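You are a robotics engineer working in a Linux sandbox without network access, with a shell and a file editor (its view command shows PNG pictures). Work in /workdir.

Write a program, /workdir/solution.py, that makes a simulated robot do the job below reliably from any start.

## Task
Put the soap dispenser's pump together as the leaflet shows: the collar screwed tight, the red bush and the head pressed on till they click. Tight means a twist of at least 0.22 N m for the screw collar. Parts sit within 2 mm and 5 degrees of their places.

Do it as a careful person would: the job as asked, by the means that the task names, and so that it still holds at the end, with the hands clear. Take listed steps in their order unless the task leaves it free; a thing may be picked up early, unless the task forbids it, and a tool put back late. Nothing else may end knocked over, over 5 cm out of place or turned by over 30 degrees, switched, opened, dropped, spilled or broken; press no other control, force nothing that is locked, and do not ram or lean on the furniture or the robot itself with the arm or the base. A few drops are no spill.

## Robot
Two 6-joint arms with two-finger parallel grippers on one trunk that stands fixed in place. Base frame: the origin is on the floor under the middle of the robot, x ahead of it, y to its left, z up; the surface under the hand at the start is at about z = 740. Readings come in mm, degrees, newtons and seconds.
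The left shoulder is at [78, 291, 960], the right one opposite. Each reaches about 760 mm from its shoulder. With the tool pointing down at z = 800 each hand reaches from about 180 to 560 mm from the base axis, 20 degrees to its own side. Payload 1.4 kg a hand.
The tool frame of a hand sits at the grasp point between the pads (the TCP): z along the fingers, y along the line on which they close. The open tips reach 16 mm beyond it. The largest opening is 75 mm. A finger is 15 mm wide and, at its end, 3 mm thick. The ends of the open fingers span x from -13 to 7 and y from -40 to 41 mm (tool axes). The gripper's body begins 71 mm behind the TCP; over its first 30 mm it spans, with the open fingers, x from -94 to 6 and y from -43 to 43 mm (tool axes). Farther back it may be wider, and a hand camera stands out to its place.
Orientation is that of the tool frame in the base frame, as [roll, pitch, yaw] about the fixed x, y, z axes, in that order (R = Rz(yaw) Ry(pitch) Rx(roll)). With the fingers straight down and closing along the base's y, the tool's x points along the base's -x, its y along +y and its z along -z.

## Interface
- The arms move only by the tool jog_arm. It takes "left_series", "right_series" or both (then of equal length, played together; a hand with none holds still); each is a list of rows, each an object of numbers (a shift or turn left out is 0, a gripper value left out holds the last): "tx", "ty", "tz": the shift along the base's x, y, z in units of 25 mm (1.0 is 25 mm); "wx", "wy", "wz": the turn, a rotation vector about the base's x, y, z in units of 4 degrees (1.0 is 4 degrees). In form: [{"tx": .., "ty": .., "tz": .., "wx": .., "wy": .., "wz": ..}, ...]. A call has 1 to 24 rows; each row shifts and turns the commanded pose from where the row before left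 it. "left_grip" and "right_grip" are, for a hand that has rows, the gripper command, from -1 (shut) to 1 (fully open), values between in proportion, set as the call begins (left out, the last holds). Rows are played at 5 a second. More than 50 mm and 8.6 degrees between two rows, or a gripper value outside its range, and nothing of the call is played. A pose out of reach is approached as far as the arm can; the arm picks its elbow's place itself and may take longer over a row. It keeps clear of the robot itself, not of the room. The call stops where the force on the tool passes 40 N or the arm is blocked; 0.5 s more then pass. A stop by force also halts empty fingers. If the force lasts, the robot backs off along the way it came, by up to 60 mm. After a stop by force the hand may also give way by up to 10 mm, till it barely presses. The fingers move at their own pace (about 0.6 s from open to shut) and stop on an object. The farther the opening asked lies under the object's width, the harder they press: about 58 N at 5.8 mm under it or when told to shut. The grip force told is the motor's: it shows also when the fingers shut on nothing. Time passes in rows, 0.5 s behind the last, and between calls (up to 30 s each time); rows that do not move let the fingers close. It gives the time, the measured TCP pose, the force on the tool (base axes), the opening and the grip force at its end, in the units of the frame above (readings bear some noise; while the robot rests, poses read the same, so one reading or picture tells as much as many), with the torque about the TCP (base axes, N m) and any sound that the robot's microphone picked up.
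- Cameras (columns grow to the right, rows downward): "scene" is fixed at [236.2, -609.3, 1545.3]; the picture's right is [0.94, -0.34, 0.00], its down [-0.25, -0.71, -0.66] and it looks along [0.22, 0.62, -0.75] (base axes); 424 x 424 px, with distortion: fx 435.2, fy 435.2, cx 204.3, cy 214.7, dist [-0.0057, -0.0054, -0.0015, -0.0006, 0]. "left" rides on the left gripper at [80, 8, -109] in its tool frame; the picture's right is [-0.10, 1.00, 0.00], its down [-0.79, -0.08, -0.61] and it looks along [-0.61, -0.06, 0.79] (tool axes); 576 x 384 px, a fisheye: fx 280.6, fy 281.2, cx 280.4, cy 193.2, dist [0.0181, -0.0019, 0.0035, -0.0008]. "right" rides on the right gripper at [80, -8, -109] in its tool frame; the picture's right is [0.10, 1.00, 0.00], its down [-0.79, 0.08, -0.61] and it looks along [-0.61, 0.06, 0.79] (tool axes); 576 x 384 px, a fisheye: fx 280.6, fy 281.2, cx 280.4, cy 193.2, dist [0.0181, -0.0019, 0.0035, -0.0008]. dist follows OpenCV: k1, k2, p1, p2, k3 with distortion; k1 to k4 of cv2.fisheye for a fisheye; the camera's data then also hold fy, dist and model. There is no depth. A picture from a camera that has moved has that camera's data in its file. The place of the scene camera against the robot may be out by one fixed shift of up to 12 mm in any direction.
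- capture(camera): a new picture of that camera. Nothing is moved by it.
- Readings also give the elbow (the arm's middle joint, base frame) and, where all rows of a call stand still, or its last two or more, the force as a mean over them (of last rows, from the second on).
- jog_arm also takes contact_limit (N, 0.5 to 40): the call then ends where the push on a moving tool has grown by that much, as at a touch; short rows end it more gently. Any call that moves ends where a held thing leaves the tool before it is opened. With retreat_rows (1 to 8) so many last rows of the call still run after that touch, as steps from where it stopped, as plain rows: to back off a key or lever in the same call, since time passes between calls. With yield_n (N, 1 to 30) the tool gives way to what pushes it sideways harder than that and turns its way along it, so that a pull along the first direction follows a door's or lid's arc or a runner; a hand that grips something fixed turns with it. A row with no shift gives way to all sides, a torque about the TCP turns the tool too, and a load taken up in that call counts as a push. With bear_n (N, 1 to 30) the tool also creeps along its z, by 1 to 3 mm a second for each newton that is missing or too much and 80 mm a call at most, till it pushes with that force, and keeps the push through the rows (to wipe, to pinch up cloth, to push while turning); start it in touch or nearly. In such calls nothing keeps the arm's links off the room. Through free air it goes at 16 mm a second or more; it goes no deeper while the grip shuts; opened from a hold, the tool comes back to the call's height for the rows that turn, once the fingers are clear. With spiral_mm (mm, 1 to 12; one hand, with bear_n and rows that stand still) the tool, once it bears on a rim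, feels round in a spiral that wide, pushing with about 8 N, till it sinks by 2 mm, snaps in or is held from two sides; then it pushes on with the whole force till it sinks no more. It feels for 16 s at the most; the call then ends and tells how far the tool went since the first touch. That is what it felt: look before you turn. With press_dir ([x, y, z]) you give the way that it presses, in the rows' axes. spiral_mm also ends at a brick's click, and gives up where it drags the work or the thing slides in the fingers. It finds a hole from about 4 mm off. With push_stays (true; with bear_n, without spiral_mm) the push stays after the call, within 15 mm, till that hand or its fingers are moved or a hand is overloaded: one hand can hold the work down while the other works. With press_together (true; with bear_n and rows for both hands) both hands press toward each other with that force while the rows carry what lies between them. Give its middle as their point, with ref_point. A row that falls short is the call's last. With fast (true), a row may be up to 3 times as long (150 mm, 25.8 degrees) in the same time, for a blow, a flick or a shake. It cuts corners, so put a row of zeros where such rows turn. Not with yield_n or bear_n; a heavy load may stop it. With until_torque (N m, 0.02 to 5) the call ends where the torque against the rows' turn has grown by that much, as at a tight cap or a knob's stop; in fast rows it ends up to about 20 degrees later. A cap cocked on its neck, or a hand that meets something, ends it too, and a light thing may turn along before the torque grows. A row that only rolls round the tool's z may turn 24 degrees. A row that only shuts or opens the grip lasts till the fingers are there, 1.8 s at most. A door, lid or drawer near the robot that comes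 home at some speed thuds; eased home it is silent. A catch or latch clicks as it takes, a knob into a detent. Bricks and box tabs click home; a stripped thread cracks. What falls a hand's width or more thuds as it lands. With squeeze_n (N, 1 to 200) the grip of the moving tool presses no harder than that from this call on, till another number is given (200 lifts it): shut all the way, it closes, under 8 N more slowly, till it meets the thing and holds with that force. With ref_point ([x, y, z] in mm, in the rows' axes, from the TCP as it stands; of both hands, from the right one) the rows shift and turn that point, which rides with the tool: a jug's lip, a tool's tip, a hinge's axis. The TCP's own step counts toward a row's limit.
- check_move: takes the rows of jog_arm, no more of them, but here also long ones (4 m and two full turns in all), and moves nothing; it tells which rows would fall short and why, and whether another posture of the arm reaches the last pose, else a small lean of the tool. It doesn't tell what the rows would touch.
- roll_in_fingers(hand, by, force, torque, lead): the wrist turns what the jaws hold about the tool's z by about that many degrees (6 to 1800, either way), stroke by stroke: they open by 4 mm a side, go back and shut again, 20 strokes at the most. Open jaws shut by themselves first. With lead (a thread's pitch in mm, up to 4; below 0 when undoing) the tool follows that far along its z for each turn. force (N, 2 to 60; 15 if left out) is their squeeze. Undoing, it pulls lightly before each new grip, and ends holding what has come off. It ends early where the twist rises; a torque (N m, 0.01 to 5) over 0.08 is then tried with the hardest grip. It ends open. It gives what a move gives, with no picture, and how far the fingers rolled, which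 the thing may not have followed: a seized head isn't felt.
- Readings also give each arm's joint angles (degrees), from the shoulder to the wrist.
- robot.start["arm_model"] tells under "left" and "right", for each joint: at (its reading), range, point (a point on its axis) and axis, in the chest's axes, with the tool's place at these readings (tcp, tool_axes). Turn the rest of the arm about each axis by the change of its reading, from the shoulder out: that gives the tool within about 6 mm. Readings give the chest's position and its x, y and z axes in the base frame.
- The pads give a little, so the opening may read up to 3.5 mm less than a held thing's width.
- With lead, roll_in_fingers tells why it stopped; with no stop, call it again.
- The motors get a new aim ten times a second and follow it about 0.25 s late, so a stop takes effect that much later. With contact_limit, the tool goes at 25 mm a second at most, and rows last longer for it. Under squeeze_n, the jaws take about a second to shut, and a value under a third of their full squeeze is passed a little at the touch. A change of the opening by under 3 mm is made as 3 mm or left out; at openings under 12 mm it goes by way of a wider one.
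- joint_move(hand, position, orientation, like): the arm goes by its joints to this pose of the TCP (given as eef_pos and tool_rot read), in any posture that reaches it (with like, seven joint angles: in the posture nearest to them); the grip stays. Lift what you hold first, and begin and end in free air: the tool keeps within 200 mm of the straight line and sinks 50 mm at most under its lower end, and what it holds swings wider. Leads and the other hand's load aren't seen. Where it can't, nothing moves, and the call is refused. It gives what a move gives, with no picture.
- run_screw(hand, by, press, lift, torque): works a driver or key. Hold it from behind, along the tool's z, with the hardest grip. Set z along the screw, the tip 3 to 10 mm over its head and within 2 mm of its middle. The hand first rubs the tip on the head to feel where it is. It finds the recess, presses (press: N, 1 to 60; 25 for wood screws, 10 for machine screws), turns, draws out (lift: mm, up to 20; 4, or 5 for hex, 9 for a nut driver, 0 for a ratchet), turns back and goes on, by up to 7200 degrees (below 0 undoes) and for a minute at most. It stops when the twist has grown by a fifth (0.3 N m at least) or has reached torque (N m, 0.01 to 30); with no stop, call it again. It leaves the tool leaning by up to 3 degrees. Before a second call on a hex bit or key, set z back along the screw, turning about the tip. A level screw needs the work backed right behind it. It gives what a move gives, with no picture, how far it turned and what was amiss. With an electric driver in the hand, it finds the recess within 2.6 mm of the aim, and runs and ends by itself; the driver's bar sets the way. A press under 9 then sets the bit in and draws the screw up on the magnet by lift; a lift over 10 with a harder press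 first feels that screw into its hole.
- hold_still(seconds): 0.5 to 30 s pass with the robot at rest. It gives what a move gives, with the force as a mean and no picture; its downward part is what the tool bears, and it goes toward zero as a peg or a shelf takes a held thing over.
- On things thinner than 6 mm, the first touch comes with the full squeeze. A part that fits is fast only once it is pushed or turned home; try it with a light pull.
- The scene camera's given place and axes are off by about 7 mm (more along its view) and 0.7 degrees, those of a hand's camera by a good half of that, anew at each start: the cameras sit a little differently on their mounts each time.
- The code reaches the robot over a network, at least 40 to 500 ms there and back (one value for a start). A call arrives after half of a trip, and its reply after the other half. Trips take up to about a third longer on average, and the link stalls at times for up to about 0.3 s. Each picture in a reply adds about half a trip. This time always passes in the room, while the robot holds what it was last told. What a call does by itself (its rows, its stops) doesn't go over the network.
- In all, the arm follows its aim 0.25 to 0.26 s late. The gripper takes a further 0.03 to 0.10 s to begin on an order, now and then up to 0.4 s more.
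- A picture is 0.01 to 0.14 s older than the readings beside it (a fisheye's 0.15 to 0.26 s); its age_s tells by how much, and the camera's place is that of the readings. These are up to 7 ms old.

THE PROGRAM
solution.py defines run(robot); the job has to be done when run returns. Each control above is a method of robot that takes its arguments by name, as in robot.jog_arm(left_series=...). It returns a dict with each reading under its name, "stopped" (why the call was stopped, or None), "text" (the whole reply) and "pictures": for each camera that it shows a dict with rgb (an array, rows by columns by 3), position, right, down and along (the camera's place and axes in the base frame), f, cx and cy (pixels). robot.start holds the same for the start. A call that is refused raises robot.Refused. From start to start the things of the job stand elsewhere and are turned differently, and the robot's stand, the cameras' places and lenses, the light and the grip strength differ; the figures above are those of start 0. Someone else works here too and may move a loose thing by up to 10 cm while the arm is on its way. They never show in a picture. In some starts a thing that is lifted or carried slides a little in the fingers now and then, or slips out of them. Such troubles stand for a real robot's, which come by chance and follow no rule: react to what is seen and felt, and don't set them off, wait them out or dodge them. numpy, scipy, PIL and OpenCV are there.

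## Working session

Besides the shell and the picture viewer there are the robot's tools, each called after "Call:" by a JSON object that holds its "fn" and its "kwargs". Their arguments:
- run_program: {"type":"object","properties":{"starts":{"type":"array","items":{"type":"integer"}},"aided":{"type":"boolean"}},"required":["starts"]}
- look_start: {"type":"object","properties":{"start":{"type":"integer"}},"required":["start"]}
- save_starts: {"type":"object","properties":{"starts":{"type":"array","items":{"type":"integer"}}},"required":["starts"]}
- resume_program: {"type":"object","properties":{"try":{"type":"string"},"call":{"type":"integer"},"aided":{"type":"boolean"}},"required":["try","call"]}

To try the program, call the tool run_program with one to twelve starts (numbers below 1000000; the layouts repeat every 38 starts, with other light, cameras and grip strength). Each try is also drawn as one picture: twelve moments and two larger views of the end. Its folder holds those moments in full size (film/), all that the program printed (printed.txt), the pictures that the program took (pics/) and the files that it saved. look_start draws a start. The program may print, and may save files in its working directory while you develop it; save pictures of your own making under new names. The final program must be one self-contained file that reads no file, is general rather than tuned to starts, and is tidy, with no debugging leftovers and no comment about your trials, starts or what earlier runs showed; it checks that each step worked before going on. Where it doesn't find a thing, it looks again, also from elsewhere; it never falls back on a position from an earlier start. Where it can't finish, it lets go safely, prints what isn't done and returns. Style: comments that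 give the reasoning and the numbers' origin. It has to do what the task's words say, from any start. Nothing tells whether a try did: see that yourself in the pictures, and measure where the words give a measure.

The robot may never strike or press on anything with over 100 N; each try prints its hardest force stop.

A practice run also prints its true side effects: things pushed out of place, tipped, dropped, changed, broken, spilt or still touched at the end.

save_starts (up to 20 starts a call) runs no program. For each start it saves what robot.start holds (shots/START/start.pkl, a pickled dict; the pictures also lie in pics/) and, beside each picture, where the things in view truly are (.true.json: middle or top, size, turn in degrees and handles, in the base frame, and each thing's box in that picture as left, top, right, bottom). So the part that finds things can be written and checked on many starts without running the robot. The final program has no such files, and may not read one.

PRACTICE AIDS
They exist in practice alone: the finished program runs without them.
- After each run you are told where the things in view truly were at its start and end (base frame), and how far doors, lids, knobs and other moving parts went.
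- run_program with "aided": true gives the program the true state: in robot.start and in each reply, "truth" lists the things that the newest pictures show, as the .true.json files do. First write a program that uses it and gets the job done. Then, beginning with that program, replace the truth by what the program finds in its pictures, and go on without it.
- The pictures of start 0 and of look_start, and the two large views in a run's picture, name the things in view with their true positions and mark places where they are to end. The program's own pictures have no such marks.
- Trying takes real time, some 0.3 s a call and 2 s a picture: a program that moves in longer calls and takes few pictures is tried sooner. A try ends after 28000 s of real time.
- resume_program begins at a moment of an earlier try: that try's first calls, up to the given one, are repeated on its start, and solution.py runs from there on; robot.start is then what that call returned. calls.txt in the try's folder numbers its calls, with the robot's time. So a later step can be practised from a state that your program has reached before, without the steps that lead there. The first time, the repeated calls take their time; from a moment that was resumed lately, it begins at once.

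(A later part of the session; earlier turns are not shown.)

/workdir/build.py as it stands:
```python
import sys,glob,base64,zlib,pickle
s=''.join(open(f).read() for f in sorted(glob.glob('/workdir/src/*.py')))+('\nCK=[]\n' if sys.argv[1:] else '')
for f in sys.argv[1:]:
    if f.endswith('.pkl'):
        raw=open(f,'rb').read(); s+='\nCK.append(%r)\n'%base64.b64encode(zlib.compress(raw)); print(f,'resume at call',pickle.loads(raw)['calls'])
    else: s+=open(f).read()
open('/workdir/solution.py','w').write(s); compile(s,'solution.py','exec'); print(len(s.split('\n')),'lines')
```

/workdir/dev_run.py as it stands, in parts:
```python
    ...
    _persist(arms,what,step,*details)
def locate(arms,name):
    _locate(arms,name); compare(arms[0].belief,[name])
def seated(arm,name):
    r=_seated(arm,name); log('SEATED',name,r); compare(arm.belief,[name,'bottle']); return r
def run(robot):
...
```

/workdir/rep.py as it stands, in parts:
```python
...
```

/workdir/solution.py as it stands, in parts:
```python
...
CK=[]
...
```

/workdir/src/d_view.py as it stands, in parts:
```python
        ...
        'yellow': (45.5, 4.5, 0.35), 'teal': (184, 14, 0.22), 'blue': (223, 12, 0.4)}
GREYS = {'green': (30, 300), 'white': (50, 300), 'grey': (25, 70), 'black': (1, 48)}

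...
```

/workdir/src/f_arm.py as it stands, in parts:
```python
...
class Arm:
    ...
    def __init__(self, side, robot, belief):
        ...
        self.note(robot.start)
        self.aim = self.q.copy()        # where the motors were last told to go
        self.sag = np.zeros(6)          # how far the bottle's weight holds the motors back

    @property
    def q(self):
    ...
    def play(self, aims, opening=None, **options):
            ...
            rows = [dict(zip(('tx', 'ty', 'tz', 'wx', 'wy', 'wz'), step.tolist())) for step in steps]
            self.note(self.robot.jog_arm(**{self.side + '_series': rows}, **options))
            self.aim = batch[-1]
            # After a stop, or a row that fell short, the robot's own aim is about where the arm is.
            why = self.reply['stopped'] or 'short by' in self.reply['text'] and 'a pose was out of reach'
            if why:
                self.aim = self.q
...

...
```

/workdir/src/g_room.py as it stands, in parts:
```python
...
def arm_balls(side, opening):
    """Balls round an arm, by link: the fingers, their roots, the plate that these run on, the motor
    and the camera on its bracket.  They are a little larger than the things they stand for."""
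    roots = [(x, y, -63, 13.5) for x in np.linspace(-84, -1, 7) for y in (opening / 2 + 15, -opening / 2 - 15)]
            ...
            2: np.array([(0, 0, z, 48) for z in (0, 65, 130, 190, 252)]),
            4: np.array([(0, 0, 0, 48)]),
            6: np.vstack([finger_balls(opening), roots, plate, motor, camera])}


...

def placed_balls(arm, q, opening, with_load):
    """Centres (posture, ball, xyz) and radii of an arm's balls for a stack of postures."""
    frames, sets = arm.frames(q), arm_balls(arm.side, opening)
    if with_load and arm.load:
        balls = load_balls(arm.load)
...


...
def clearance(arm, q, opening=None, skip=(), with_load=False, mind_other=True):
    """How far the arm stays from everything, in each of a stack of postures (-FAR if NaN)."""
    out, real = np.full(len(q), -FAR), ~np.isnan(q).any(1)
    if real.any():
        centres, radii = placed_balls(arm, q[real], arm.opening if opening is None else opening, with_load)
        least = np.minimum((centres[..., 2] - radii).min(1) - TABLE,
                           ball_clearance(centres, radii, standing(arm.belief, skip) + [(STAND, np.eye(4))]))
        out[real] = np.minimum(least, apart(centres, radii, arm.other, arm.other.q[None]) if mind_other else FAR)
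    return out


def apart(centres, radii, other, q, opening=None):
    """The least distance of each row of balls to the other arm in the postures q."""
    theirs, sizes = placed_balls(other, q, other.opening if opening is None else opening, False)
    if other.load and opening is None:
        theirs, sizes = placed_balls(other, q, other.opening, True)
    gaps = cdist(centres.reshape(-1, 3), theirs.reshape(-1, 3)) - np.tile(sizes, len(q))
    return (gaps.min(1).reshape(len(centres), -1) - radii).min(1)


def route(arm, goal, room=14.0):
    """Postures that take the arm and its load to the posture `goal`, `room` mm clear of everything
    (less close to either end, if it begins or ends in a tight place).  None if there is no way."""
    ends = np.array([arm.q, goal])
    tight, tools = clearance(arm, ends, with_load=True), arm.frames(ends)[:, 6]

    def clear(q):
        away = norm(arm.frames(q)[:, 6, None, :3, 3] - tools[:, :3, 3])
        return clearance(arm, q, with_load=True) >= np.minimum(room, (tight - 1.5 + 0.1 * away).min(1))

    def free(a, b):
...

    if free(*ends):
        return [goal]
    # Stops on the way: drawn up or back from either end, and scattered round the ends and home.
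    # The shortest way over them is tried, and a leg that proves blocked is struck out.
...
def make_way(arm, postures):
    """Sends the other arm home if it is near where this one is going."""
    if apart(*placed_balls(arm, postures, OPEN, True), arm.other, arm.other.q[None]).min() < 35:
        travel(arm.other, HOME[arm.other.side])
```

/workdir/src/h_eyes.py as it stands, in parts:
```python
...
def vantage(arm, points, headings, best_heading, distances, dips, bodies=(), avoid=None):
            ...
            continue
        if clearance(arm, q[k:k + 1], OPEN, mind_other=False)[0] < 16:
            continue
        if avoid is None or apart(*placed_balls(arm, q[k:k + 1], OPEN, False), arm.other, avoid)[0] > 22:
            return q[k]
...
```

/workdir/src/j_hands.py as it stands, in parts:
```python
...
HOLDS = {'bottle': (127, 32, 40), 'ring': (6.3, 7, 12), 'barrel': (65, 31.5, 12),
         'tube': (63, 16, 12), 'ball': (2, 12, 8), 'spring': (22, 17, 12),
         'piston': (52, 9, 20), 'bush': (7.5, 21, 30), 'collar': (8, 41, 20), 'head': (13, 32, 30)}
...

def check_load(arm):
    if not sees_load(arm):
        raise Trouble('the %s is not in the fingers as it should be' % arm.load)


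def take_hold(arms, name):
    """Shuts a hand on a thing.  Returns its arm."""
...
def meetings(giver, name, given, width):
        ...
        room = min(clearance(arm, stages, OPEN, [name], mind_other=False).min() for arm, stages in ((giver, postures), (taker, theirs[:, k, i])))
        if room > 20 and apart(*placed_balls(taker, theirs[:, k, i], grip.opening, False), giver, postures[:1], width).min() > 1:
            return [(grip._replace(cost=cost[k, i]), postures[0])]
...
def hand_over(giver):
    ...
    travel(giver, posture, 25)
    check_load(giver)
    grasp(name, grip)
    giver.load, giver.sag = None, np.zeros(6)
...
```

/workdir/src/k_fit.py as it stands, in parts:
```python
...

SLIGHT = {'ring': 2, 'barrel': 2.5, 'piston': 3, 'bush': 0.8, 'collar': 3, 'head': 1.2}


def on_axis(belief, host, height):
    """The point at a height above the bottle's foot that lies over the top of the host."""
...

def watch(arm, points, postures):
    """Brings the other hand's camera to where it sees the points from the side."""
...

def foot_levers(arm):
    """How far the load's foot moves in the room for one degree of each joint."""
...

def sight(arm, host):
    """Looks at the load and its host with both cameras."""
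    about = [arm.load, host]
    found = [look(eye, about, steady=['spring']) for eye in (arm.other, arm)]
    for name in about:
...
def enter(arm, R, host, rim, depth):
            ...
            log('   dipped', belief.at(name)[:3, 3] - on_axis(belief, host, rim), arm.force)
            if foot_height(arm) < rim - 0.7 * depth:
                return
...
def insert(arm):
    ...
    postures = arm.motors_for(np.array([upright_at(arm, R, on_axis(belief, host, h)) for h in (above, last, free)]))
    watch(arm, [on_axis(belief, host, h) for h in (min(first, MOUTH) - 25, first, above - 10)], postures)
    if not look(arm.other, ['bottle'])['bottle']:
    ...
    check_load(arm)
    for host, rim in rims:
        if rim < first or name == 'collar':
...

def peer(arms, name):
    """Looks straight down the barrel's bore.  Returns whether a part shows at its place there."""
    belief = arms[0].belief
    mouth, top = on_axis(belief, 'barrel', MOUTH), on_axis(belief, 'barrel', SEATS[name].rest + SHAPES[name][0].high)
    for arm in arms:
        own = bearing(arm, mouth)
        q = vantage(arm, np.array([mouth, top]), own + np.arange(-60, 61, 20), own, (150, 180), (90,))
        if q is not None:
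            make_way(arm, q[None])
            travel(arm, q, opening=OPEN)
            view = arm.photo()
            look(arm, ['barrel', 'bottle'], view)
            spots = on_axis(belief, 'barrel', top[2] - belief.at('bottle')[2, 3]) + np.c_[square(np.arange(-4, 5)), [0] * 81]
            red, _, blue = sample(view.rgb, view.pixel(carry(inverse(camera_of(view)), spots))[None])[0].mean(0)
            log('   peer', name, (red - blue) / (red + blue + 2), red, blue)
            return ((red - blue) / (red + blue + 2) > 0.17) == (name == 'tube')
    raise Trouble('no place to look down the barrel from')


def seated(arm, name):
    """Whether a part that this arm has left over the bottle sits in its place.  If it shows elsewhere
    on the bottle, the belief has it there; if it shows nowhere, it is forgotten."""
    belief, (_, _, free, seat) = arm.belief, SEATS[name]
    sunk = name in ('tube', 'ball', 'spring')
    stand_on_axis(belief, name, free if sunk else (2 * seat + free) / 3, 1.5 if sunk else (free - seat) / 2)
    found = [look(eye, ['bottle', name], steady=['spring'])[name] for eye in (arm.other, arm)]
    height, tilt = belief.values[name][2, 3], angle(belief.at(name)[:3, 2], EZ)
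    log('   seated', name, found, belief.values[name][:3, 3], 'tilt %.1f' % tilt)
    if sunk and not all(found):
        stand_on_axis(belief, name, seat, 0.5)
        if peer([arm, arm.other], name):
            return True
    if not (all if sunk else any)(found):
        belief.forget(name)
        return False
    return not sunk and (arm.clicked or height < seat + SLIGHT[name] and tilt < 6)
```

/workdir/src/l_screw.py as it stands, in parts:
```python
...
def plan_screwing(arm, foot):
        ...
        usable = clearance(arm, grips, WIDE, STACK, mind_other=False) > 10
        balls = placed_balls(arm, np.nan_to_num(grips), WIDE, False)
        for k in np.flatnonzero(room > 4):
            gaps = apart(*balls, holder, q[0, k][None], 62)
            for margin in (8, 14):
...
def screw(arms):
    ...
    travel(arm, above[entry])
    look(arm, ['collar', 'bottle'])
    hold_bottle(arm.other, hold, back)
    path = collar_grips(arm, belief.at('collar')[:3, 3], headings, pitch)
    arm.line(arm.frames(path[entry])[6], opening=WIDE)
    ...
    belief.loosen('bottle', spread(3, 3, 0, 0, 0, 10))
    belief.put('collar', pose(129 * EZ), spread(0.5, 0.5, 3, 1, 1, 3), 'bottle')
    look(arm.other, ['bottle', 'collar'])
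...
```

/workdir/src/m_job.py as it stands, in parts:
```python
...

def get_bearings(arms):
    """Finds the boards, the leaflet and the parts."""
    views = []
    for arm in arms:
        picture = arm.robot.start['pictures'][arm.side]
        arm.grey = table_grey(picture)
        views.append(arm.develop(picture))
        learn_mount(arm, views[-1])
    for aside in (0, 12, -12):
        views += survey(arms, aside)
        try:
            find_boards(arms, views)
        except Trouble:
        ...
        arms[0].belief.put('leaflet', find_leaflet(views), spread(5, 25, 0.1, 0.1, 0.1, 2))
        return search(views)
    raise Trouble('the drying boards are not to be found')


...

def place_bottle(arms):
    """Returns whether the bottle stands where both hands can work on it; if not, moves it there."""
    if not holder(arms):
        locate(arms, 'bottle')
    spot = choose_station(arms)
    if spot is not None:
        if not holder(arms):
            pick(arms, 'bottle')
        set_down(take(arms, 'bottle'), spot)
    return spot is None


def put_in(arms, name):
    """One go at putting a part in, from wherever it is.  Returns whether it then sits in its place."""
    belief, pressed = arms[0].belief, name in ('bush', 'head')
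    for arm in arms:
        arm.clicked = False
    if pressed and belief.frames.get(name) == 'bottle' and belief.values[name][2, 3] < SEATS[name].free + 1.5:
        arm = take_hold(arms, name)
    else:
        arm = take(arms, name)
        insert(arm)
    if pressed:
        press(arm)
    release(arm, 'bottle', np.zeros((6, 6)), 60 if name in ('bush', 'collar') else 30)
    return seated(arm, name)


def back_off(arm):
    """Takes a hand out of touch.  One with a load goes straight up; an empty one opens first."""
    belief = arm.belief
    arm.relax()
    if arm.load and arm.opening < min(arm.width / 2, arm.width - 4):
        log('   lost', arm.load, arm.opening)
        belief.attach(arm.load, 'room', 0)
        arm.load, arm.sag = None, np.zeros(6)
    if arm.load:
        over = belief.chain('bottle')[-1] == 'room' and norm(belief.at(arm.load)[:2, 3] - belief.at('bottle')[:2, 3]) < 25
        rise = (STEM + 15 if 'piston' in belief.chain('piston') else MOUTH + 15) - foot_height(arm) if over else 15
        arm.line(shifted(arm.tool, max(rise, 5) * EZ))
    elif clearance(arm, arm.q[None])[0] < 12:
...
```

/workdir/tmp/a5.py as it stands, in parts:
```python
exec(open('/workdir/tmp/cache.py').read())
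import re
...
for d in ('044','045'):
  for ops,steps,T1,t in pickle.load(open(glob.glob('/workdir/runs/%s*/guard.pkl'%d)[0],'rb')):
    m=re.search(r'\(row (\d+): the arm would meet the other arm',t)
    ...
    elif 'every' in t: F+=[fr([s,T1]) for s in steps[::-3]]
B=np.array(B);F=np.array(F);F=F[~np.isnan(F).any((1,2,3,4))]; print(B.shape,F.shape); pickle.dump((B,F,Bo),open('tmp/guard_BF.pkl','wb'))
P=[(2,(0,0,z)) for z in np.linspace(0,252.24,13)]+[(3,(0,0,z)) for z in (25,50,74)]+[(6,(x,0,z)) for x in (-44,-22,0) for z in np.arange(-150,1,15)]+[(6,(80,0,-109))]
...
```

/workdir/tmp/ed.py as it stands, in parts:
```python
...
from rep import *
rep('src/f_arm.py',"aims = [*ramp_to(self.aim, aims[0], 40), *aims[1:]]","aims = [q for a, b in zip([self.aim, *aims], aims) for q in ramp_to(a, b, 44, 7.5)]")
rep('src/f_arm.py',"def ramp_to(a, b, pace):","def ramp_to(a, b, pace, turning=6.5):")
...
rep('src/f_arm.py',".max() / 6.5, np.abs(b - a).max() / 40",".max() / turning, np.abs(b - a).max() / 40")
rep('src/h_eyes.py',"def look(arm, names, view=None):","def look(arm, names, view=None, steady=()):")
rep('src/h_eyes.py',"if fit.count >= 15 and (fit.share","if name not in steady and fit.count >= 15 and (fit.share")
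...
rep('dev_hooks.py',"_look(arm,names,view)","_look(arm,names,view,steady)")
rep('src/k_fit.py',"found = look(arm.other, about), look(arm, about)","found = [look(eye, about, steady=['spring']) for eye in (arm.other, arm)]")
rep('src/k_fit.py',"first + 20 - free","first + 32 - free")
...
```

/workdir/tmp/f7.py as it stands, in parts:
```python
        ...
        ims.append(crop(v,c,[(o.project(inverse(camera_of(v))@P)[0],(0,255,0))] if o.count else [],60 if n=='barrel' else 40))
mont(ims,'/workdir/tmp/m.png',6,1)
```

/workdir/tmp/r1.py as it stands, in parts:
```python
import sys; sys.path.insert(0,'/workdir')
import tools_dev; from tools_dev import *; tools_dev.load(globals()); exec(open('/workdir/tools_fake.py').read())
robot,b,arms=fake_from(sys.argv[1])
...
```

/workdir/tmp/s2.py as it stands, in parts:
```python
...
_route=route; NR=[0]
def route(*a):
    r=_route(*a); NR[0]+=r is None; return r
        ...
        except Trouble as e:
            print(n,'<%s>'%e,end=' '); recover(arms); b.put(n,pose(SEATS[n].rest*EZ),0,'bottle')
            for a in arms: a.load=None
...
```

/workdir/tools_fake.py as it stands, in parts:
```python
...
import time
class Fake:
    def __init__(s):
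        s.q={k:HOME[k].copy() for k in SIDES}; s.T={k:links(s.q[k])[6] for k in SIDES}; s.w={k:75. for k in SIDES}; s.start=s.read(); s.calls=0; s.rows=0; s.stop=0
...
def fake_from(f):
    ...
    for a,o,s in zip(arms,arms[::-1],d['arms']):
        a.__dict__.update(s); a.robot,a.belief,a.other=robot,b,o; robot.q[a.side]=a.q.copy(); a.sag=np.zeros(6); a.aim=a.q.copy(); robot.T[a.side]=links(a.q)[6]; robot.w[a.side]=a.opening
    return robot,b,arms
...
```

```bash
cd /workdir && export OMP_NUM_THREADS=1 && cat > tmp/a6.py <<'EOF'
exec(open('/workdir/tmp/cache.py').read())
np.set_printoptions(precision=0,suppress=True,linewidth=170)
B,F,Bo=pickle.load(open('tmp/guard_BF.pkl','rb')); F=F[::4]
import matplotlib; matplotlib.use('Agg'); import matplotlib.pyplot as plt
# dense surface cloud of the real hand; look where the nearest point of the other arm lies in each link's frame
def cloud(X,side,op):
    s=arm_balls(SIDES[side],op); return np.vstack([carry(X[side,k],b[:,:3]) for k,b in s.items()]),np.concatenate([b[:,3] for b in s.values()])
def feat(X):
    out=[]
    for k,p in ((2,(0,0,200)),(3,(0,0,0)),(3,(0,0,37)),(4,(0,0,0)),(6,(-44,0,-130))):
        out.append(min((norm(c-carry(X[1-s,k],p))-r).min() for s in (0,1) for c,r in [cloud(X,s,40)]))
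    return out
fb,ff=np.array([feat(x) for x in B]),np.array([feat(x) for x in F])
for i in range(5): print(i,'blocked',np.percentile(fb[:,i],(0,5,25,50,75,95,100)),'free',np.percentile(ff[:,i],(0,1,5,25,50)))
fig,ax=plt.subplots(2,3,figsize=(13,8))
for s in (0,1):
  for X,c,z in ((F,'g',2),(B,'r',8)):
    for row,k in enumerate((6,)):
        for col,(kk,p) in enumerate(((4,(0,0,0)),(6,(-44,0,-100)),(6,(80,0,-109)))):
            P=np.array([carry(inverse(x[s,6])@x[1-s,kk],p) for x in X]); near=norm(P-(-20,0,-100))<200
            m=near&(np.abs(P[:,1])<45); ax[0,col].scatter(P[m,0],P[m,2],z,c)
            m=near&(np.abs(P[:,2]+110)<45); ax[1,col].scatter(P[m,0],P[m,1],z,c)
for a in ax.flat: a.set_aspect(1); a.grid()
plt.savefig('tmp/m.png',dpi=80)
EOF
python3 tmp/a6.py
```

```text
Traceback (most recent call last):
  File "/workdir/tmp/a6.py", line 4, in <module>
    import matplotlib; matplotlib.use('Agg'); import matplotlib.pyplot as plt
    ^^^^^^^^^^^^^^^^^
ModuleNotFoundError: No module named 'matplotlib'
```

```bash
cd /workdir && export OMP_NUM_THREADS=1 && cat > tmp/a6.py <<'EOF'
exec(open('/workdir/tmp/cache.py').read())
np.set_printoptions(precision=0,suppress=True,linewidth=170)
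B,F,Bo=pickle.load(open('tmp/guard_BF.pkl','rb')); F=F[::3]
from scipy.optimize import least_squares
def pts(X,K,P): return np.einsum('nskij,kj->nski',X[:,:,K,:3,:3],P)+X[:,:,K,:3,3]
def gaps(X,K,x,mask):
    x=x.reshape(-1,4); p=pts(X,K,x[:,:3]); d=norm(p[:,0,:,None]-p[:,1,None])-x[:,3,None]-x[:,3]+mask; return d.reshape(len(X),-1)
def fit(K,x0,hand):
    K=np.array(K); mask=1e3*np.outer(hand,hand); x0=np.array(x0,float).ravel()
    near=F[gaps(F,K,x0,mask).min(1)<25]
    f=lambda x:np.r_[gaps(B,K,x,mask).min(1),np.minimum(gaps(near,K,x,mask).min(1),0),(x-x0)/15]
    r=least_squares(f,x0,loss='soft_l1',f_scale=2,max_nfev=40); g=gaps(B,K,r.x,mask)
    print('cost %.0f'%r.cost,np.percentile(g.min(1),(0,5,25,50,75,95,100)),'free',np.percentile(gaps(F,K,r.x,mask).min(1),(0,1,5)))
    c=np.bincount(np.r_[np.unravel_index(g.argmin(1),(len(K),)*2)],minlength=len(K))
    for k,x,n,h in zip(K,r.x.reshape(-1,4),c,hand): print('   ',k,x,n,'hand'*int(h))
arm=[(2,(0,0,130,45)),(2,(0,0,200,45)),(3,(0,0,0,45)),(3,(0,0,40,45)),(4,(0,0,0,45)),(4,(0,0,35,40))]
H=[(6,(-44,0,-120,40)),(6,(-44,25,-85,30)),(6,(-44,-25,-85,30)),(6,(-75,0,-85,25)),(6,(-10,0,-85,25)),(6,(80,0,-109,25)),(6,(-10,0,-10,20))]
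S=arm+H
fit([k for k,_ in S],[p for _,p in S],np.array([0]*6+[1]*7))
fit([k for k,_ in S],[p for _,p in S],np.array([0]*7+[1]*6))
EOF
python3 tmp/a6.py
```

```text
Traceback (most recent call last):
  File "/workdir/tmp/a6.py", line 19, in <module>
    fit([k for k,_ in S],[p for _,p in S],np.array([0]*6+[1]*7))
    ~~~^^^^^^^^^^^^^^^^^^^^^^^^^^^^^^^^^^^^^^^^^^^^^^^^^^^^^^^^^
  File "/workdir/tmp/a6.py", line 10, in fit
    near=F[gaps(F,K,x0,mask).min(1)<25]
           ~~~~^^^^^^^^^^^^^
  File "/workdir/tmp/a6.py", line 7, in gaps
    x=x.reshape(-1,4); p=pts(X,K,x[:,:3]); d=norm(p[:,0,:,None]-p[:,1,None])-x[:,3,None]-x[:,3]+mask; return d.reshape(len(X),-1)
                         ~~~^^^^^^^^^^^^^
  File "/workdir/tmp/a6.py", line 5, in pts
    def pts(X,K,P): return np.einsum('nskij,kj->nski',X[:,:,K,:3,:3],P)+X[:,:,K,:3,3]
                           ~~~~~~~~~~~~~~~~~~~~~~~~~~~~~~~~~~~~~~~~~~~~^~~~~~~~~~~~~~
ValueError: operands could not be broadcast together with shapes (2212,2,13,3) (13,2212,2,3) 
```

```bash
cd /workdir && export OMP_NUM_THREADS=1 && sed -i "s/^def pts.*/def pts(X,K,P): Y=X[:,:,K]; return np.einsum('nskij,kj->nski',Y[...,:3,:3],P)+Y[...,:3,3]/" tmp/a6.py && python3 tmp/a6.py
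```

```text
cost 1761 [-14.  -6.  -2.   0.   3.  10.  31.] free [-11.  -3.   2.]
    2 [-12.  11. 124.  30.] 3 
    2 [-15.   0. 234.  45.] 4 
    3 [18. 12. 10. 32.] 4 
    3 [-10.  -2.  12.  45.] 29 
    4 [-73.  -2.   2.  31.] 339 
    4 [-4. -1.  5. 32.] 98 
    6 [ -49.   -5. -136.   25.] 3 hand
    6 [-88.  44. -66.  14.] 45 hand
    6 [-81. -29. -67.  22.] 48 hand
    6 [ -73.   -0. -109.   23.] 7 hand
    6 [-17.   7. -75.  44.] 16 hand
    6 [  79.   -4. -133.    9.] 11 hand
    6 [-8.  3. -1. 22.] 3 hand
cost 1647 [-13.  -6.  -2.   0.   3.  10.  31.] free [-11.  -3.   2.]
    2 [-12.  11. 125.  29.] 3 
    2 [ -6.   8. 210.  36.] 2 
    3 [  6. -11. -16.  37.] 3 
    3 [-9. -1. 11. 45.] 38 
    4 [-73.  -1.   1.  31.] 325 
    4 [-1.  2. -6. 30.] 31 
    6 [ -49.   -2. -157.   28.] 72 
    6 [-84.  26. -74.  19.] 16 hand
    6 [-80. -28. -69.  23.] 51 hand
    6 [-89.  62. -58.   5.] 36 hand
    6 [-15.   8. -81.  43.] 19 hand
    6 [  85.   -3. -128.    9.] 11 hand
    6 [-12.   3.   1.  18.] 3 hand
```

```bash
cd /workdir && export OMP_NUM_THREADS=1 && cat > tmp/a7.py <<'EOF'
exec(open('/workdir/tmp/cache.py').read())
np.set_printoptions(precision=0,suppress=True,linewidth=170)
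B,F,Bo=pickle.load(open('tmp/guard_BF.pkl','rb')); Bo=np.array(Bo)
from scipy.optimize import least_squares
def pts(X,K,P): Y=X[:,:,K]; return np.einsum('nskij,kj->nski',Y[...,:3,:3],P)+Y[...,:3,3]
def hand(ops,part):
    out=[]
    for X,op in zip(B,ops):
        h=[arm_balls(SIDES[s],op[s])[6][part] for s in (0,1)]; out.append([np.c_[carry(X[s,6],h[s][:,:3]),h[s][:,3]] for s in (0,1)])
    return np.array(out)
def run(S,H,tag):
    K=np.array([k for k,_ in S]); x0=np.array([p for _,p in S],float).ravel()
    def gaps(x):
        x=x.reshape(-1,4); p=pts(B,K,x[:,:3]); own=np.concatenate([p,np.broadcast_to(x[:,3:],p.shape[:3]+(1,))],-1); every=np.concatenate([own,H],2)[:,::-1]
        return (norm(own[:,:,:,None,:3]-every[:,:,None,:,:3])-own[...,3,None]-every[:,:,None,:,3])
    r=least_squares(lambda x:np.r_[gaps(x).min((1,2,3)),(x-x0)/10],x0,loss='soft_l1',f_scale=2,max_nfev=25); g=gaps(r.x)
    print(tag,'cost %.0f'%r.cost,np.percentile(g.min((1,2,3)),(0,5,25,50,75,95,100))); c=np.bincount(g.min((1,3)).argmin(1),minlength=len(K))
    for k,x,n in zip(K,r.x.reshape(-1,4),c): print('   ',k,x,n)
S=[(2,(0,0,130,35)),(2,(0,0,200,35)),(3,(0,0,0,45)),(4,(-75,0,0,35)),(4,(-45,0,0,35)),(4,(0,0,0,35)),(5,(0,0,25,30))]
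run(S,hand(Bo,slice(None)),'real opening'); run(S,hand(0*Bo+75,slice(None)),'open'); run(S,hand(0*Bo,slice(None)),'shut')
EOF
python3 tmp/a7.py
```

```text
real opening cost 1455 [-14.  -8.  -3.  -0.   3.   8.  12.]
    2 [-11.  14. 131.  26.] 2
    2 [ -5.  -3. 205.  35.] 2
    3 [-3. -0.  5. 49.] 33
    4 [-71.   0.  -3.  32.] 187
    4 [-48.  -6.   0.  26.] 16
    4 [ 8. -0. 16. 25.] 32
    5 [-10.  -1.  16.  23.] 33
open cost 2029 [-30. -13.  -4.  -0.   3.   9.  16.]
    2 [-12.  12. 133.  26.] 3
    2 [ -5.  -3. 205.  34.] 1
    3 [-3. -2.  1. 48.] 33
    4 [-73.   0.  -6.  33.] 194
    4 [-37. -15.  -8.  17.] 10
    4 [ 7. -3.  7. 20.] 18
    5 [-19.   0.  20.  18.] 46
shut cost 2625 [-15. -10.  -4.  -0.   4.  17.  27.]
    2 [-11.  14. 131.  26.] 0
    2 [ -6.  -3. 206.  34.] 2
    3 [-1. -1.  1. 51.] 35
    4 [-70.   0.  -3.  33.] 185
    4 [-44.  -5.   9.  29.] 28
    4 [-10.   7.  -8.  23.] 2
    5 [-11.  -3.  13.  31.] 53
```

```bash
cd /workdir && export OMP_NUM_THREADS=1 && cat > tools_replay.py <<'EOF'
"exec after load(): saved looks of a run"
import json,re,glob,os
def looks(d):
    pics=sorted([f for f in glob.glob(d+'/pics/*.png') if not os.path.basename(f).startswith('000')],key=lambda f:int(os.path.basename(f).split('_')[0]))
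    return {int(f[-7:-4]):(f,pics[int(f[-7:-4])-1]) for f in sorted(glob.glob(d+'/ov/*.pkl')) if int(f[-7:-4])<=len(pics)}
def saved(pair):
    s=pickle.load(open(pair[0],'rb')); p=json.load(open(pair[1][:-4]+'.json')); p['rgb']=cv2.imread(pair[1])[:,:,::-1].copy()
    s['view']=View(p,s['grey']); back=inverse(s['camera'])
    s['blockers']=lambda n:[(SHAPES[m],back@T) for m,T in s['things'].items() if m!=n]+[(gripper(o),back@T) for T,o in s['tools'].values()]
    return s
def peers(d):
    k=None
    for l in open(d+'/log.txt'):
        m=re.search(r'look #(\d+)',l)
        if m: k=int(m[1])
        if l.split()[:1]==['peer']: yield k,l.split()[1]
EOF
cat > tmp/p1.py <<'EOF'
exec(open('/workdir/tmp/cache.py').read()); exec(open('/workdir/tools_replay.py').read())
rows=[]
for d in [d for r in sys.argv[1:] for d in sorted(glob.glob('/workdir/runs/%s*'%r))]:
    L=looks(d)
    for k,n in peers(d):
        s=saved(L[k]); v=s['view']; u=v.pixel(carry(inverse(s['camera'])@s['things']['barrel'],[[0,0,80]]))[0].astype(int)
        c=v.rgb[max(u[1]-26,0):u[1]+26,max(u[0]-26,0):u[0]+26,::-1]; c=cv2.resize((255*np.clip(c/60,0,1)**.8).astype(np.uint8),(208,208),interpolation=cv2.INTER_CUBIC)
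        cv2.putText(c,d.split('start')[1]+' '+n,(2,12),0,.45,(0,0,255),1); rows.append(c)
mont(rows,'/workdir/tmp/m.png',6)
EOF
python3 tmp/p1.py 042
```

```text
(no output)
```

View /workdir/tmp/m.png

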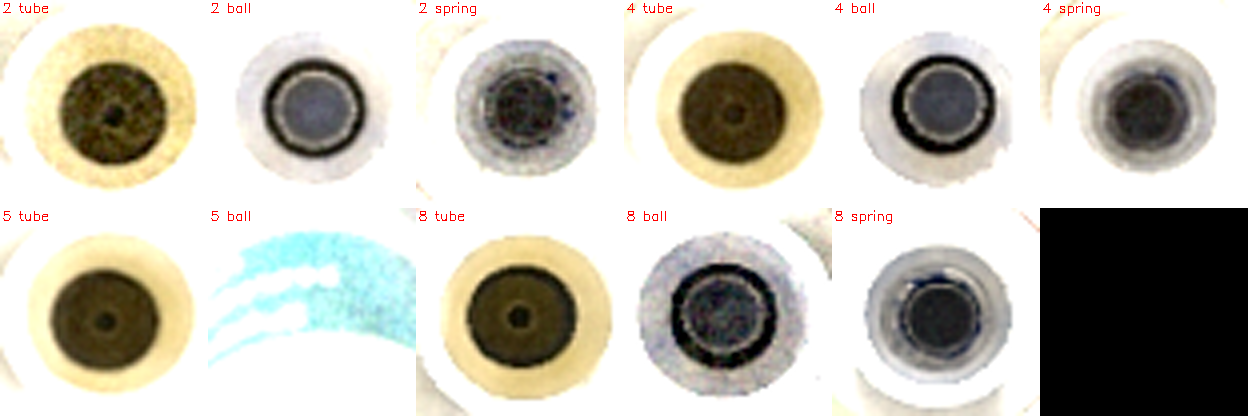

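```bash
cd /workdir && export OMP_NUM_THREADS=1 && cat > tmp/p2.py <<'EOF'
exec(open('/workdir/tmp/cache.py').read()); exec(open('/workdir/tools_replay.py').read())
np.set_printoptions(precision=0,suppress=True,linewidth=170)
for d in [d for r in sys.argv[1:] for d in sorted(glob.glob('/workdir/runs/%s*'%r))]:
    L=looks(d)
    for k,n in peers(d):
        s=saved(L[k]); v=s['view']; T=inverse(s['camera'])@s['things']['barrel']; a=np.linspace(0,2*np.pi,24,endpoint=False)
        P=np.array([np.c_[r*np.cos(a),r*np.sin(a),17+0*a] for r in range(0,11)]); l=sample(v.light,v.pixel(carry(T,P)))
        print(d.split('start')[1],'%-6s'%n,np.median(l,1),'eye',inverse(T)[:3,3])
EOF
python3 tmp/p2.py 042
cat > tmp/w1.py <<'EOF'
exec(open('/workdir/tmp/cache.py').read()); exec(open('/workdir/tools_replay.py').read())
rng=np.random.default_rng(0); R=[]
for d in sorted(glob.glob('/workdir/runs/04[12]*')):
    for k,pair in looks(d).items():
        s=pickle.load(open(pair[0],'rb'))
        if 'barrel' not in s['names'] or (d.endswith('5') and k>100 and k%5): continue
        T0=inverse(s['camera'])@s['things']['barrel']; g=nudge(T0,rng.normal(0,.3,6)); r=[]
        for dark in (50,35,25):
            GREYS['white']=(dark,300); s=saved(pair); f=Fit(s['view'],SHAPES['barrel'],g,spread(*[.6]*6),s['blockers']('barrel')); r+=[f.share,min(f.surprise,9)]
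        if f.count>15: R.append(r)
        if f.count>15 and (min(r[::2])<.7 or max(r[1::2])>3.5): print(d[-10:],k,np.round(r,2))
print(np.mean(R,0),len(R))
EOF
python3 tmp/w1.py
```

```text
2 tube   [ 3.  4. 10.  8.  6.  8.  9.  8. 25. 46. 52.] eye [ -2.   0. 197.]
2 ball   [19. 19. 17. 16. 15. 21. 23.  7. 25. 50. 53.] eye [ -1.   0. 202.]
2 spring [ 7.  7.  6.  5.  6.  9. 14. 18. 30. 33. 41.] eye [ -0.   0. 217.]
4 tube   [ 6.  4.  7.  7.  6.  6.  6.  6. 18. 43. 46.] eye [ -1.   1. 201.]
4 ball   [11. 12. 12. 11. 12. 14. 15.  8. 15. 44. 47.] eye [ -1.   2. 204.]
4 spring [ 5.  6.  5.  5.  5. 10. 14. 17. 31. 37. 43.] eye [ -1.   2. 220.]
5 tube   [ 2.  4.  8.  8.  7.  7.  7.  8. 22. 44. 52.] eye [ -1.   1. 199.]
5 ball   [55. 54. 54. 52. 57. 65. 73. 65. 68. 64. 62.] eye [  4.   3. 206.]
8 tube   [ 2.  2.  8.  8.  7.  7.  7.  5. 16. 43. 45.] eye [  0.  -1. 197.]
8 ball   [11. 11. 10.  8.  8. 13. 13.  2. 11. 34. 38.] eye [ -1.   0. 196.]
8 spring [ 5.  5.  4.  4.  4.  9. 12. 15. 29. 30. 38.] eye [ -1.   1. 217.]
041_start4 88 [0.93 2.   0.96 3.2  0.98 3.55]
041_start8 51 [0.58 1.94 0.75 2.03 0.92 1.39]
042_start2 71 [0.58 7.07 0.58 7.07 0.58 7.07]
042_start2 118 [0.92 3.55 0.93 3.35 0.94 2.89]
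042_start4 83 [0.58 3.62 0.53 3.95 0.53 3.95]
042_start5 46 [0.68 0.78 0.85 0.8  0.87 0.87]
042_start5 56 [0.66 2.84 0.8  0.77 0.85 0.78]
042_start5 57 [0.7  0.91 0.84 0.99 0.88 1.01]
042_start5 74 [0.74 1.43 0.52 1.62 0.56 1.6 ]
042_start8 71 [0.42 5.89 0.4  5.88 0.4  5.88]
[0.91 1.42 0.93 1.37 0.94 1.39] 247
```

```bash
cd /workdir && cat > /tmp/p.py <<'EOF'
import sys; sys.path.insert(0,'/workdir')
from rep import rep, cut
rep('src/d_view.py',"'white': (50, 300)","'white': (28, 300)")
f='src/f_arm.py'
rep(f,'''        self.sag = np.zeros(6)          # how far the bottle's weight holds the motors back
''','''        self.sag = np.zeros(6)          # how far the bottle's weight holds the motors back
        self.shy = 0.0                  # further room that the robot has asked for between the arms
''')
rep(f,'''            self.note(self.robot.jog_arm(**{self.side + '_series': rows}, **options))
''','''            try:
                self.note(self.robot.jog_arm(**{self.side + '_series': rows}, **options))
            except self.robot.Refused as refusal:
                raise Trouble('a move was refused: %s' % refusal)
''')
rep(f,'''                self.aim = self.q
                if 'torque grew' in why:''','''                self.aim = self.q
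                self.shy += 3 * ('the other arm' in self.reply['text'])
                if 'torque grew' in why:''')
f='src/g_room.py'
rep(f,'''    """Balls round an arm, by link: the fingers, their roots, the plate that these run on, the motor
    and the camera on its bracket.  They are a little larger than the things they stand for."""''',
'''    """Balls round an arm, by link.  The hand has the fingers, their roots, the plate that these run on,
    the motor and the camera on its bracket.  The balls are a little larger than what they stand for."""''')
rep(f,"4: np.array([(0, 0, 0, 48)]),","4: np.array([(0, 0, 0, 44), (-38, 0, 0, 38), (-72, 0, 0, 38)]),")
rep(f,'''def placed_balls(arm, q, opening, with_load):
    """Centres (posture, ball, xyz) and radii of an arm's balls for a stack of postures."""
    frames, sets = arm.frames(q), arm_balls(arm.side, opening)
''','''def placed_balls(arm, q, opening, with_load, as_read=False):
    """Centres (posture, ball, xyz) and radii of an arm's balls for a stack of postures: where they
    truly are, or where the robot takes them to be."""
    frames, sets = pose(SHOULDERS[arm.side]) @ links(q) if as_read else arm.frames(q), arm_balls(arm.side, opening)
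''')
cut(f,"    out, real = np.full(len(q), -FAR)","def route",'''    out, real = np.full(len(q), -FAR), ~np.isnan(q).any(1)
    opening = arm.opening if opening is None else opening
    if real.any():
        centres, radii = placed_balls(arm, q[real], opening, with_load)
        least = np.minimum((centres[..., 2] - radii).min(1) - TABLE,
                           ball_clearance(centres, radii, standing(arm.belief, skip) + [(STAND, np.eye(4))]))
        out[real] = np.minimum(least, apart(arm, q[real], opening, arm.other.q[None], None, with_load) if mind_other else FAR)
    return out


def apart(arm, q, opening, others, other_opening=None, with_load=False):
    """How far the arm, in each of the postures q, stays from the other arm in all the postures
    `others`; without an opening given, the other one is as it is, load and all.  The robot stops
    an arm that by its own readings would meet the other behind the hand, so that counts too."""
    def placed(as_read):
        return (placed_balls(arm, q, opening, with_load, as_read),
                placed_balls(arm.other, others, other_opening or arm.other.opening, not other_opening, as_read))

    def least(ours, theirs, mine=None, yours=None):
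        gaps = cdist(ours[0][:, :mine].reshape(-1, 3), theirs[0][:, :yours].reshape(-1, 3)) - np.tile(theirs[1][:yours], len(others))
        return (gaps.min(1).reshape(len(q), -1) - ours[1][:mine]).min(1)

    read, behind = placed(True), sum(len(balls) for link, balls in arm_balls(arm.side, OPEN).items() if link < 6)
    guarded = np.minimum(least(*read, mine=behind), least(*read, yours=behind))
    return np.minimum(least(*placed(False)), guarded - arm.shy - arm.other.shy)


''')
rep(f,'''    if free(*ends):
        return [goal]
''','''    if tight[1] < 0:
        return None
    if free(*ends):
        return [goal]
''')
rep(f,"apart(*placed_balls(arm, postures, OPEN, True), arm.other, arm.other.q[None]).min()","apart(arm, postures, OPEN, arm.other.q[None], with_load=True).min()")
f='src/h_eyes.py'
rep(f,'''        if clearance(arm, q[k:k + 1], OPEN, mind_other=False)[0] < 16:
            continue
        if avoid is None or apart(*placed_balls(arm, q[k:k + 1], OPEN, False), arm.other, avoid)[0] > 22:''',
'''        if any(clearance(arm, q[k:k + 1], opening, mind_other=False)[0] < 16 for opening in (OPEN, arm.opening)):
            continue
        if avoid is None or all(apart(arm, q[k:k + 1], opening, avoid)[0] > 20 for opening in (OPEN, arm.opening)):''')
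f='src/j_hands.py'
rep(f,"apart(*placed_balls(taker, theirs[:, k, i], grip.opening, False), giver, postures[:1], width).min()","apart(taker, theirs[:, k, i], grip.opening, postures[:1], width).min()")
rep(f,"'tube': (63, 16, 12)","'tube': (64.5, 16, 12)")
f='src/l_screw.py'
rep(f,'''        balls = placed_balls(arm, np.nan_to_num(grips), WIDE, False)
''','')
rep(f,"gaps = apart(*balls, holder, q[0, k][None], 62)","gaps = apart(arm, np.nan_to_num(grips), WIDE, q[0, k][None], 62)")
rep(f,'''    look(arm, ['collar', 'bottle'])
    hold_bottle(arm.other, hold, back)
''','''    if not look(arm, ['collar', 'bottle'])['collar']:
        raise BottleMoved
    hold_bottle(arm.other, hold, back)
''')
cut(f,"    belief.put('collar', pose(129",None,'''    # Screwed home, the collar's foot is at 129 mm; resting on the thread's start, it was at 135.
    stand_on_axis(belief, 'collar', 131, 3)
    found = [look(eye, ['bottle', 'collar'])['collar'] for eye in arms]
    log('   collar', found, belief.values['collar'][:3, 3])
    return not any(found) or belief.values['collar'][2, 3] < 132.5
''')
f='src/k_fit.py'
rep(f,'''def on_axis(''','''class BottleMoved(Trouble):
    def __str__(self):
        return 'the bottle is not where it was'


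def on_axis(''')
cut(f,'def watch(','def foot_levers','''def watch(helper, heights, postures):
    """Brings a hand's camera to where it sees the bottle's axis at these heights from the side,
    clear of the other arm's postures."""
    points = helper.belief.at('bottle')[:3, 3] + np.outer(heights, EZ)
    own = bearing(helper, points[0])
    for span, distances, dips in ((30, (150, 180, 220), (15, 25, 35)), (60, (180, 220, 270), (15, 30, 45))):
        q = vantage(helper, points, own + np.arange(-span, span + 1, 15), own, distances, dips, avoid=postures)
        if q is not None:
            travel(helper, q, opening=OPEN)
            if not look(helper, ['bottle'])['bottle']:
                raise BottleMoved
            return
    raise Trouble('no place for the second camera')


''')
rep(f,'''def sight(arm, host):
    """Looks at the load and its host with both cameras."""
    about = [arm.load, host]
''','''def sight(arm, *hosts):
    """Looks at the load and its host with both cameras."""
    about = [arm.load, *hosts]
''')
rep(f,"if foot_height(arm) < rim - 0.7 * depth:","if foot_height(arm) < rim - depth + max(0.3 * depth, 1):")
cut(f,"    watch(arm, [on_axis","    for host, rim in rims:",'''    watch(arm.other, (min(first, MOUTH) - 25, first, above - 10), postures)
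    travel(arm, postures[0])
    sight(arm)
''')
cut(f,'def peer(',None,'''def peer(arms, name):
    """Looks straight down the barrel's bore.  Returns whether a part shows at the bottom of it.

    The floor there has a third of the wall's light or less.  The tube's cup makes it yellow: red
    exceeds blue by half of their sum.  The ball makes it grey, with a black gap round it at 7 mm
    from the axis.  The spring's coils hide that gap and are thrice as light as the floor."""
    belief = arms[0].belief
    mouth, floor = on_axis(belief, 'barrel', MOUTH), on_axis(belief, 'barrel', SEATS['spring'].rest)
    for arm in arms:
        own = bearing(arm, mouth)
        q = vantage(arm, np.array([mouth, floor]), own + np.arange(-60, 61, 20), own, (150, 175, 200), (90,))
        if q is not None:
            make_way(arm, q[None])
            travel(arm, q, opening=OPEN)
            view = arm.photo()
            if not any(look(arm, ['barrel', 'bottle'], view).values()):
                raise BottleMoved
            rings = [[turn(a * EZ) @ (radius, 0, 0) for a in range(0, 360, 15)] for radius in (3, 7, 10)]
            spots = carry(inverse(camera_of(view)), on_axis(belief, 'barrel', SEATS['spring'].rest) + rings)
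            colours = sample(view.rgb, view.pixel(spots))
            (red, _, blue), (middle, edge, wall) = colours[0].mean(0), np.median(colours.mean(2), 1)
            yellow = (red - blue) / (red + blue + 2) > 0.25
            log('   peer', name, '%.2f' % ((red - blue) / (red + blue + 2)), middle, edge, wall)
            return {'tube': yellow and middle < 0.4 * wall, 'ball': not yellow, 'spring': edge > 1.4 * middle}[name]
    raise Trouble('no place to look down the barrel from')


def seated(arms, name):
    """Whether a part sits in its place.  If it shows elsewhere on the bottle, the belief has it
    there; if it shows nowhere, it is forgotten."""
    belief, (_, _, free, rest) = arms[0].belief, SEATS[name]
    sunk = name in ('tube', 'ball', 'spring')
    stand_on_axis(belief, name, free if sunk else (2 * rest + free) / 3, 1.5 if sunk else (free - rest) / 2)
    found = [look(eye, ['bottle', name], steady=['spring']) for eye in arms]
    if not any(f['bottle'] and f[name] is not None for f in found):
        travel(arms[1], HOME[arms[1].side])
        watch(arms[0], (120, STEM), arms[1].q[None])
        found[0] = look(arms[0], [name], steady=['spring'])
    found = [f[name] for f in found]
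    height, tilt = belief.values[name][2, 3], angle(belief.at(name)[:3, 2], EZ)
    log('   seated', name, found, belief.values[name][:3, 3], 'tilt %.1f' % tilt)
    if sunk and not all(found) and peer(arms, name):
        stand_on_axis(belief, name, rest, 0.5)
        return True
    if not (all if name == 'spring' else any)(found):
        belief.forget(name)
        return False
    clicked = name in PRESSED and any(arm.clicked for arm in arms)
    return not sunk and (clicked or height < rest + SLIGHT[name] and tilt < 6)
''')
rep(f,"SLIGHT =","PRESSED = ('bush', 'head')\n# How far above its seat a part may be measured and yet count as down on it.\nSLIGHT =")
f='src/m_job.py'
cut(f,'def place_bottle(',None,'''def place_bottle(arms):
    """Returns whether the bottle stands where both hands can work on it; if not, moves it there."""
    belief, arm = arms[0].belief, holder(arms)
    if not (arm and arm.load == 'bottle'):
        locate(arms, 'bottle')
    for name in SEATS:
        if belief.frames.get(name) == 'bottle':
            belief.loosen(name, spread(1, 1, 0.3, 1, 1, 1))
    spot = choose_station(arms)
    if spot is not None:
        if arm and arm.load != 'bottle':
            set_down(arm, free_spot(arm))
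        if not holder(arms):
            pick(arms, 'bottle')
        set_down(take(arms, 'bottle'), spot)
    return spot is None


def put_in(arms, name):
    """One go at putting a part in, from wherever it is.  Returns whether it then sits in its place."""
    belief = arms[0].belief
    if belief.frames.get(name) in ('bottle', None) and seated(arms, name):
        return True
    for arm in arms:
        arm.clicked = False
    if name in PRESSED and belief.frames.get(name) == 'bottle' and belief.values[name][2, 3] < SEATS[name].free + 1.5:
        arm = take_hold(arms, name)
    else:
        arm = take(arms, name)
        insert(arm)
    if name in PRESSED:
        press(arm)
    release(arm, 'bottle', np.zeros((6, 6)), 60 if name in ('bush', 'collar') else 30)
    return seated([arm.other, arm], name)


def back_off(arm):
    """Takes a hand out of touch.  One with a load goes straight up; an empty one opens first."""
    belief = arm.belief
    arm.relax()
    if arm.load and arm.opening < min(arm.width / 2, arm.width - 4):
        log('   lost', arm.load, arm.opening)
        belief.forget(arm.load)
        arm.load, arm.sag = None, np.zeros(6)
    if arm.load:
        foot = belief.at(arm.load)[:3, 3]
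        tops = [carry(T, max(solid.middle[2] * 2 for solid in solids) * EZ) for solids, T in standing(belief)]
        rise = max([top[2] + 12 - foot[2] for top in tops if norm((top - foot)[:2]) < 12] + [10])
        arm.line(shifted(arm.tool, rise * EZ), 8)
    elif clearance(arm, arm.q[None])[0] < 12:
        arm.fingers(min(arm.opening + 12, OPEN))
        arm.line(backed(arm.tool, 30))


def attempt(step, *details):
    """Does a step that may fail without harm."""
    try:
        step(*details)
    except Trouble as trouble:
        log('   attempt', step.__name__, trouble)


def unload(arms):
    for arm in arms:
        if arm.load:
            attempt(set_down, arm, free_spot(arm))


def persist(arms, step, *details):
    """Does a step till it has worked.  After a trouble the hands back off; every third time a
    load is put down, to be gripped anew."""
    why = 'it does not end up in its place'
    for go in range(1, 11):
        try:
            if step(arms, *details):
                return
        except Trouble as trouble:
            log('TROUBLE', details, trouble)
            why = str(trouble)
            for arm in arms:
                attempt(back_off, arm)
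            if isinstance(trouble, BottleMoved):
                persist(arms, place_bottle)
            if go % 3 == 0:
                unload(arms)
    raise Trouble(why)


def run(robot):
    belief = Belief(SHAPES)
    arms = [Arm(side, robot, belief) for side in SIDES]
    arms[0].other, arms[1].other = arms[1], arms[0]
    steps = [('put the %s in' % name, put_in, name) for name in SEATS]
    steps.insert(-1, ('screw the collar tight', screw))
    steps[:0] = [('find the things', get_bearings), ('stand the bottle in reach', place_bottle)]
    try:
        while steps:
            persist(arms, *steps[0][1:])
            del steps[0]
        print('The pump is put together.')
    except Trouble as trouble:
        print('Gave up, as %s.  Not done: %s.' % (trouble, '; '.join(step[0] for step in steps)))
        unload(arms)
    for arm in arms:
        attempt(travel, arm, HOME[arm.side], 35, None if arm.load else OPEN)
''')
rep(f,'''        return search(views)
''','''        search(views)
        return True
''')
rep('src/j_hands.py','''def check_load(arm):
    if not sees_load(arm):
        raise Trouble('the %s is not in the fingers as it should be' % arm.load)


''','')
rep('src/j_hands.py','''    check_load(giver)
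''','''    sees_load(giver)
''')
f='dev_run.py'
cut(f,"def get_bearings(arms):","def locate",'''def get_bearings(arms):
    if CK: restore(arms)
    else: _get_bearings(arms); compare(arms[0].belief,list(SHAPES))
    return True
def persist(arms,step,*details):
    tag=details[0] if details else {screw:'screw',place_bottle:'bottle',get_bearings:None}[step]
    if tag:
        if WAIT[0] not in (None,tag): return
        WAIT[0]=None; checkpoint(arms,tag)
        if tag==STOP[0]: raise SystemError('stop at '+tag)
    _persist(arms,step,*details)
''')
rep(f,'''def seated(arm,name):
    r=_seated(arm,name); log('SEATED',name,r); compare(arm.belief,[name,'bottle']); return r''','''def seated(arms,name):
    r=_seated(arms,name); log('SEATED',name,r); compare(arms[0].belief,[name,'bottle']); return r''')
rep('tools_fake.py',"class Fake:","class Fake:\n    Refused=ZeroDivisionError")
rep('tools_fake.py',"a.sag=np.zeros(6);","a.sag=np.zeros(6); a.shy=0;")
rep('tmp/s2.py',"recover(arms);","[attempt(back_off,a) for a in arms];")
rep('tmp/s2.py',"(150, 180), (90,)","(150, 175, 200), (90,)")
EOF
python3 /tmp/p.py && export OMP_NUM_THREADS=1 && (python3 tmp/s2.py 0 5 7 8 10 13 > tmp/s2a.txt 2>&1 & python3 tmp/s2.py 4 18 19 24 26 27 > tmp/s2b.txt 2>&1; wait; cat tmp/s2a.txt tmp/s2b.txt)
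```

```text
0 [320.  10.] r2 l2 r2 l2 l2 r2 l2 r2 l2 noroute 0 calls 197 48s
5 [320. -20.] r2 l2 r2 r2 r2 r2 l2 r2 l2 noroute 0 calls 189 54s
7 [300.   0.] r2 l2 r2 r2 r2 l2 r2 l2 noroute 0 calls 176 43s
8 [350. -70.] r2 l2 r2 l2 r2 r2 r2 r2 l2 noroute 2 calls 197 47s
10 [340. -50.] r0 l2 r2 r2 r2 l2 r0 r2 noroute 1 calls 171 63s
13 [380.  60.] l2 l2 r2 l2 r2 r2 l2 l0 l2 noroute 1 calls 195 58s
4 [340.   0.] r2 l2 r2 l2 r2 r2 l2 r2 l2 noroute 0 calls 199 56s
18 [400.  10.] l2 l2 r2 l2 r2 r2 l2 l2 l2 noroute 0 calls 197 65s
19 [420.   0.] r0 l2 r2 l2 r2 r2 l2 r2 l2 noroute 1 calls 188 63s
24 [320. -80.] r2 l2 r2 l2 r2 r2 l2 r2 r2 noroute 0 calls 198 50s
26 [320.  40.] l2 l2 r2 l2 r2 r2 r2 r0 l2 noroute 0 calls 190 61s
27 [350.   0.] r2 l2 r2 l2 r2 r2 l2 l2 r2 noroute 0 calls 200 49s
```

```bash
cd /workdir && cat > /tmp/p.py <<'EOF'
import sys; sys.path.insert(0,'/workdir')
from rep import rep, cut
cut('src/m_job.py',"        tops = [carry(T, max","    elif clearance",'''        tops = [carry(belief.at(name), 2 * middle_of(name)) for name in ('bottle', *SEATS) if belief.chain(name)[-1] == 'room']
        clear = max([top[2] for top in tops if norm((top - foot)[:2]) < 12] + [TABLE + rise_for(arm.load)]) + 12
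        arm.line(shifted(arm.tool, max(clear - foot[2], 5) * EZ), 8)
''')
EOF
python3 /tmp/p.py; python3 build.py dev_hooks.py dev_run.py; cat > sm.sh <<'EOF'
#!/bin/bash
# sm.sh run : one-screen summary
for d in /workdir/runs/$1*; do echo "== ${d##*/} $(cat $d/printed.txt | head -c 150 | tr '\n' ' ') $(grep '^time' $d/log.txt | awk '{printf "real %.0f calls %d",$2,$4}')"
grep -E "^TROUBLE|SEATED.*False|  lost|SHORT|thud|left the tool|  attempt|Error|would meet" $d/log.txt | sed "s/^ *! [0-9]* jog_arm//; s/[(']//g; s/,)//; s/TROUBLE/T/; s/  */ /g; s/.*would meet/GUARD/" | cut -c1-90 | awk '{if(!($0 in c))o[n++]=$0; c[$0]++} END{for(i=0;i<n&&i<'${2:-10}';i++)printf "   %dx %s\n",c[o[i]],o[i]}'; done
EOF
chmod +x sm.sh
```

```text
2619 lines
```

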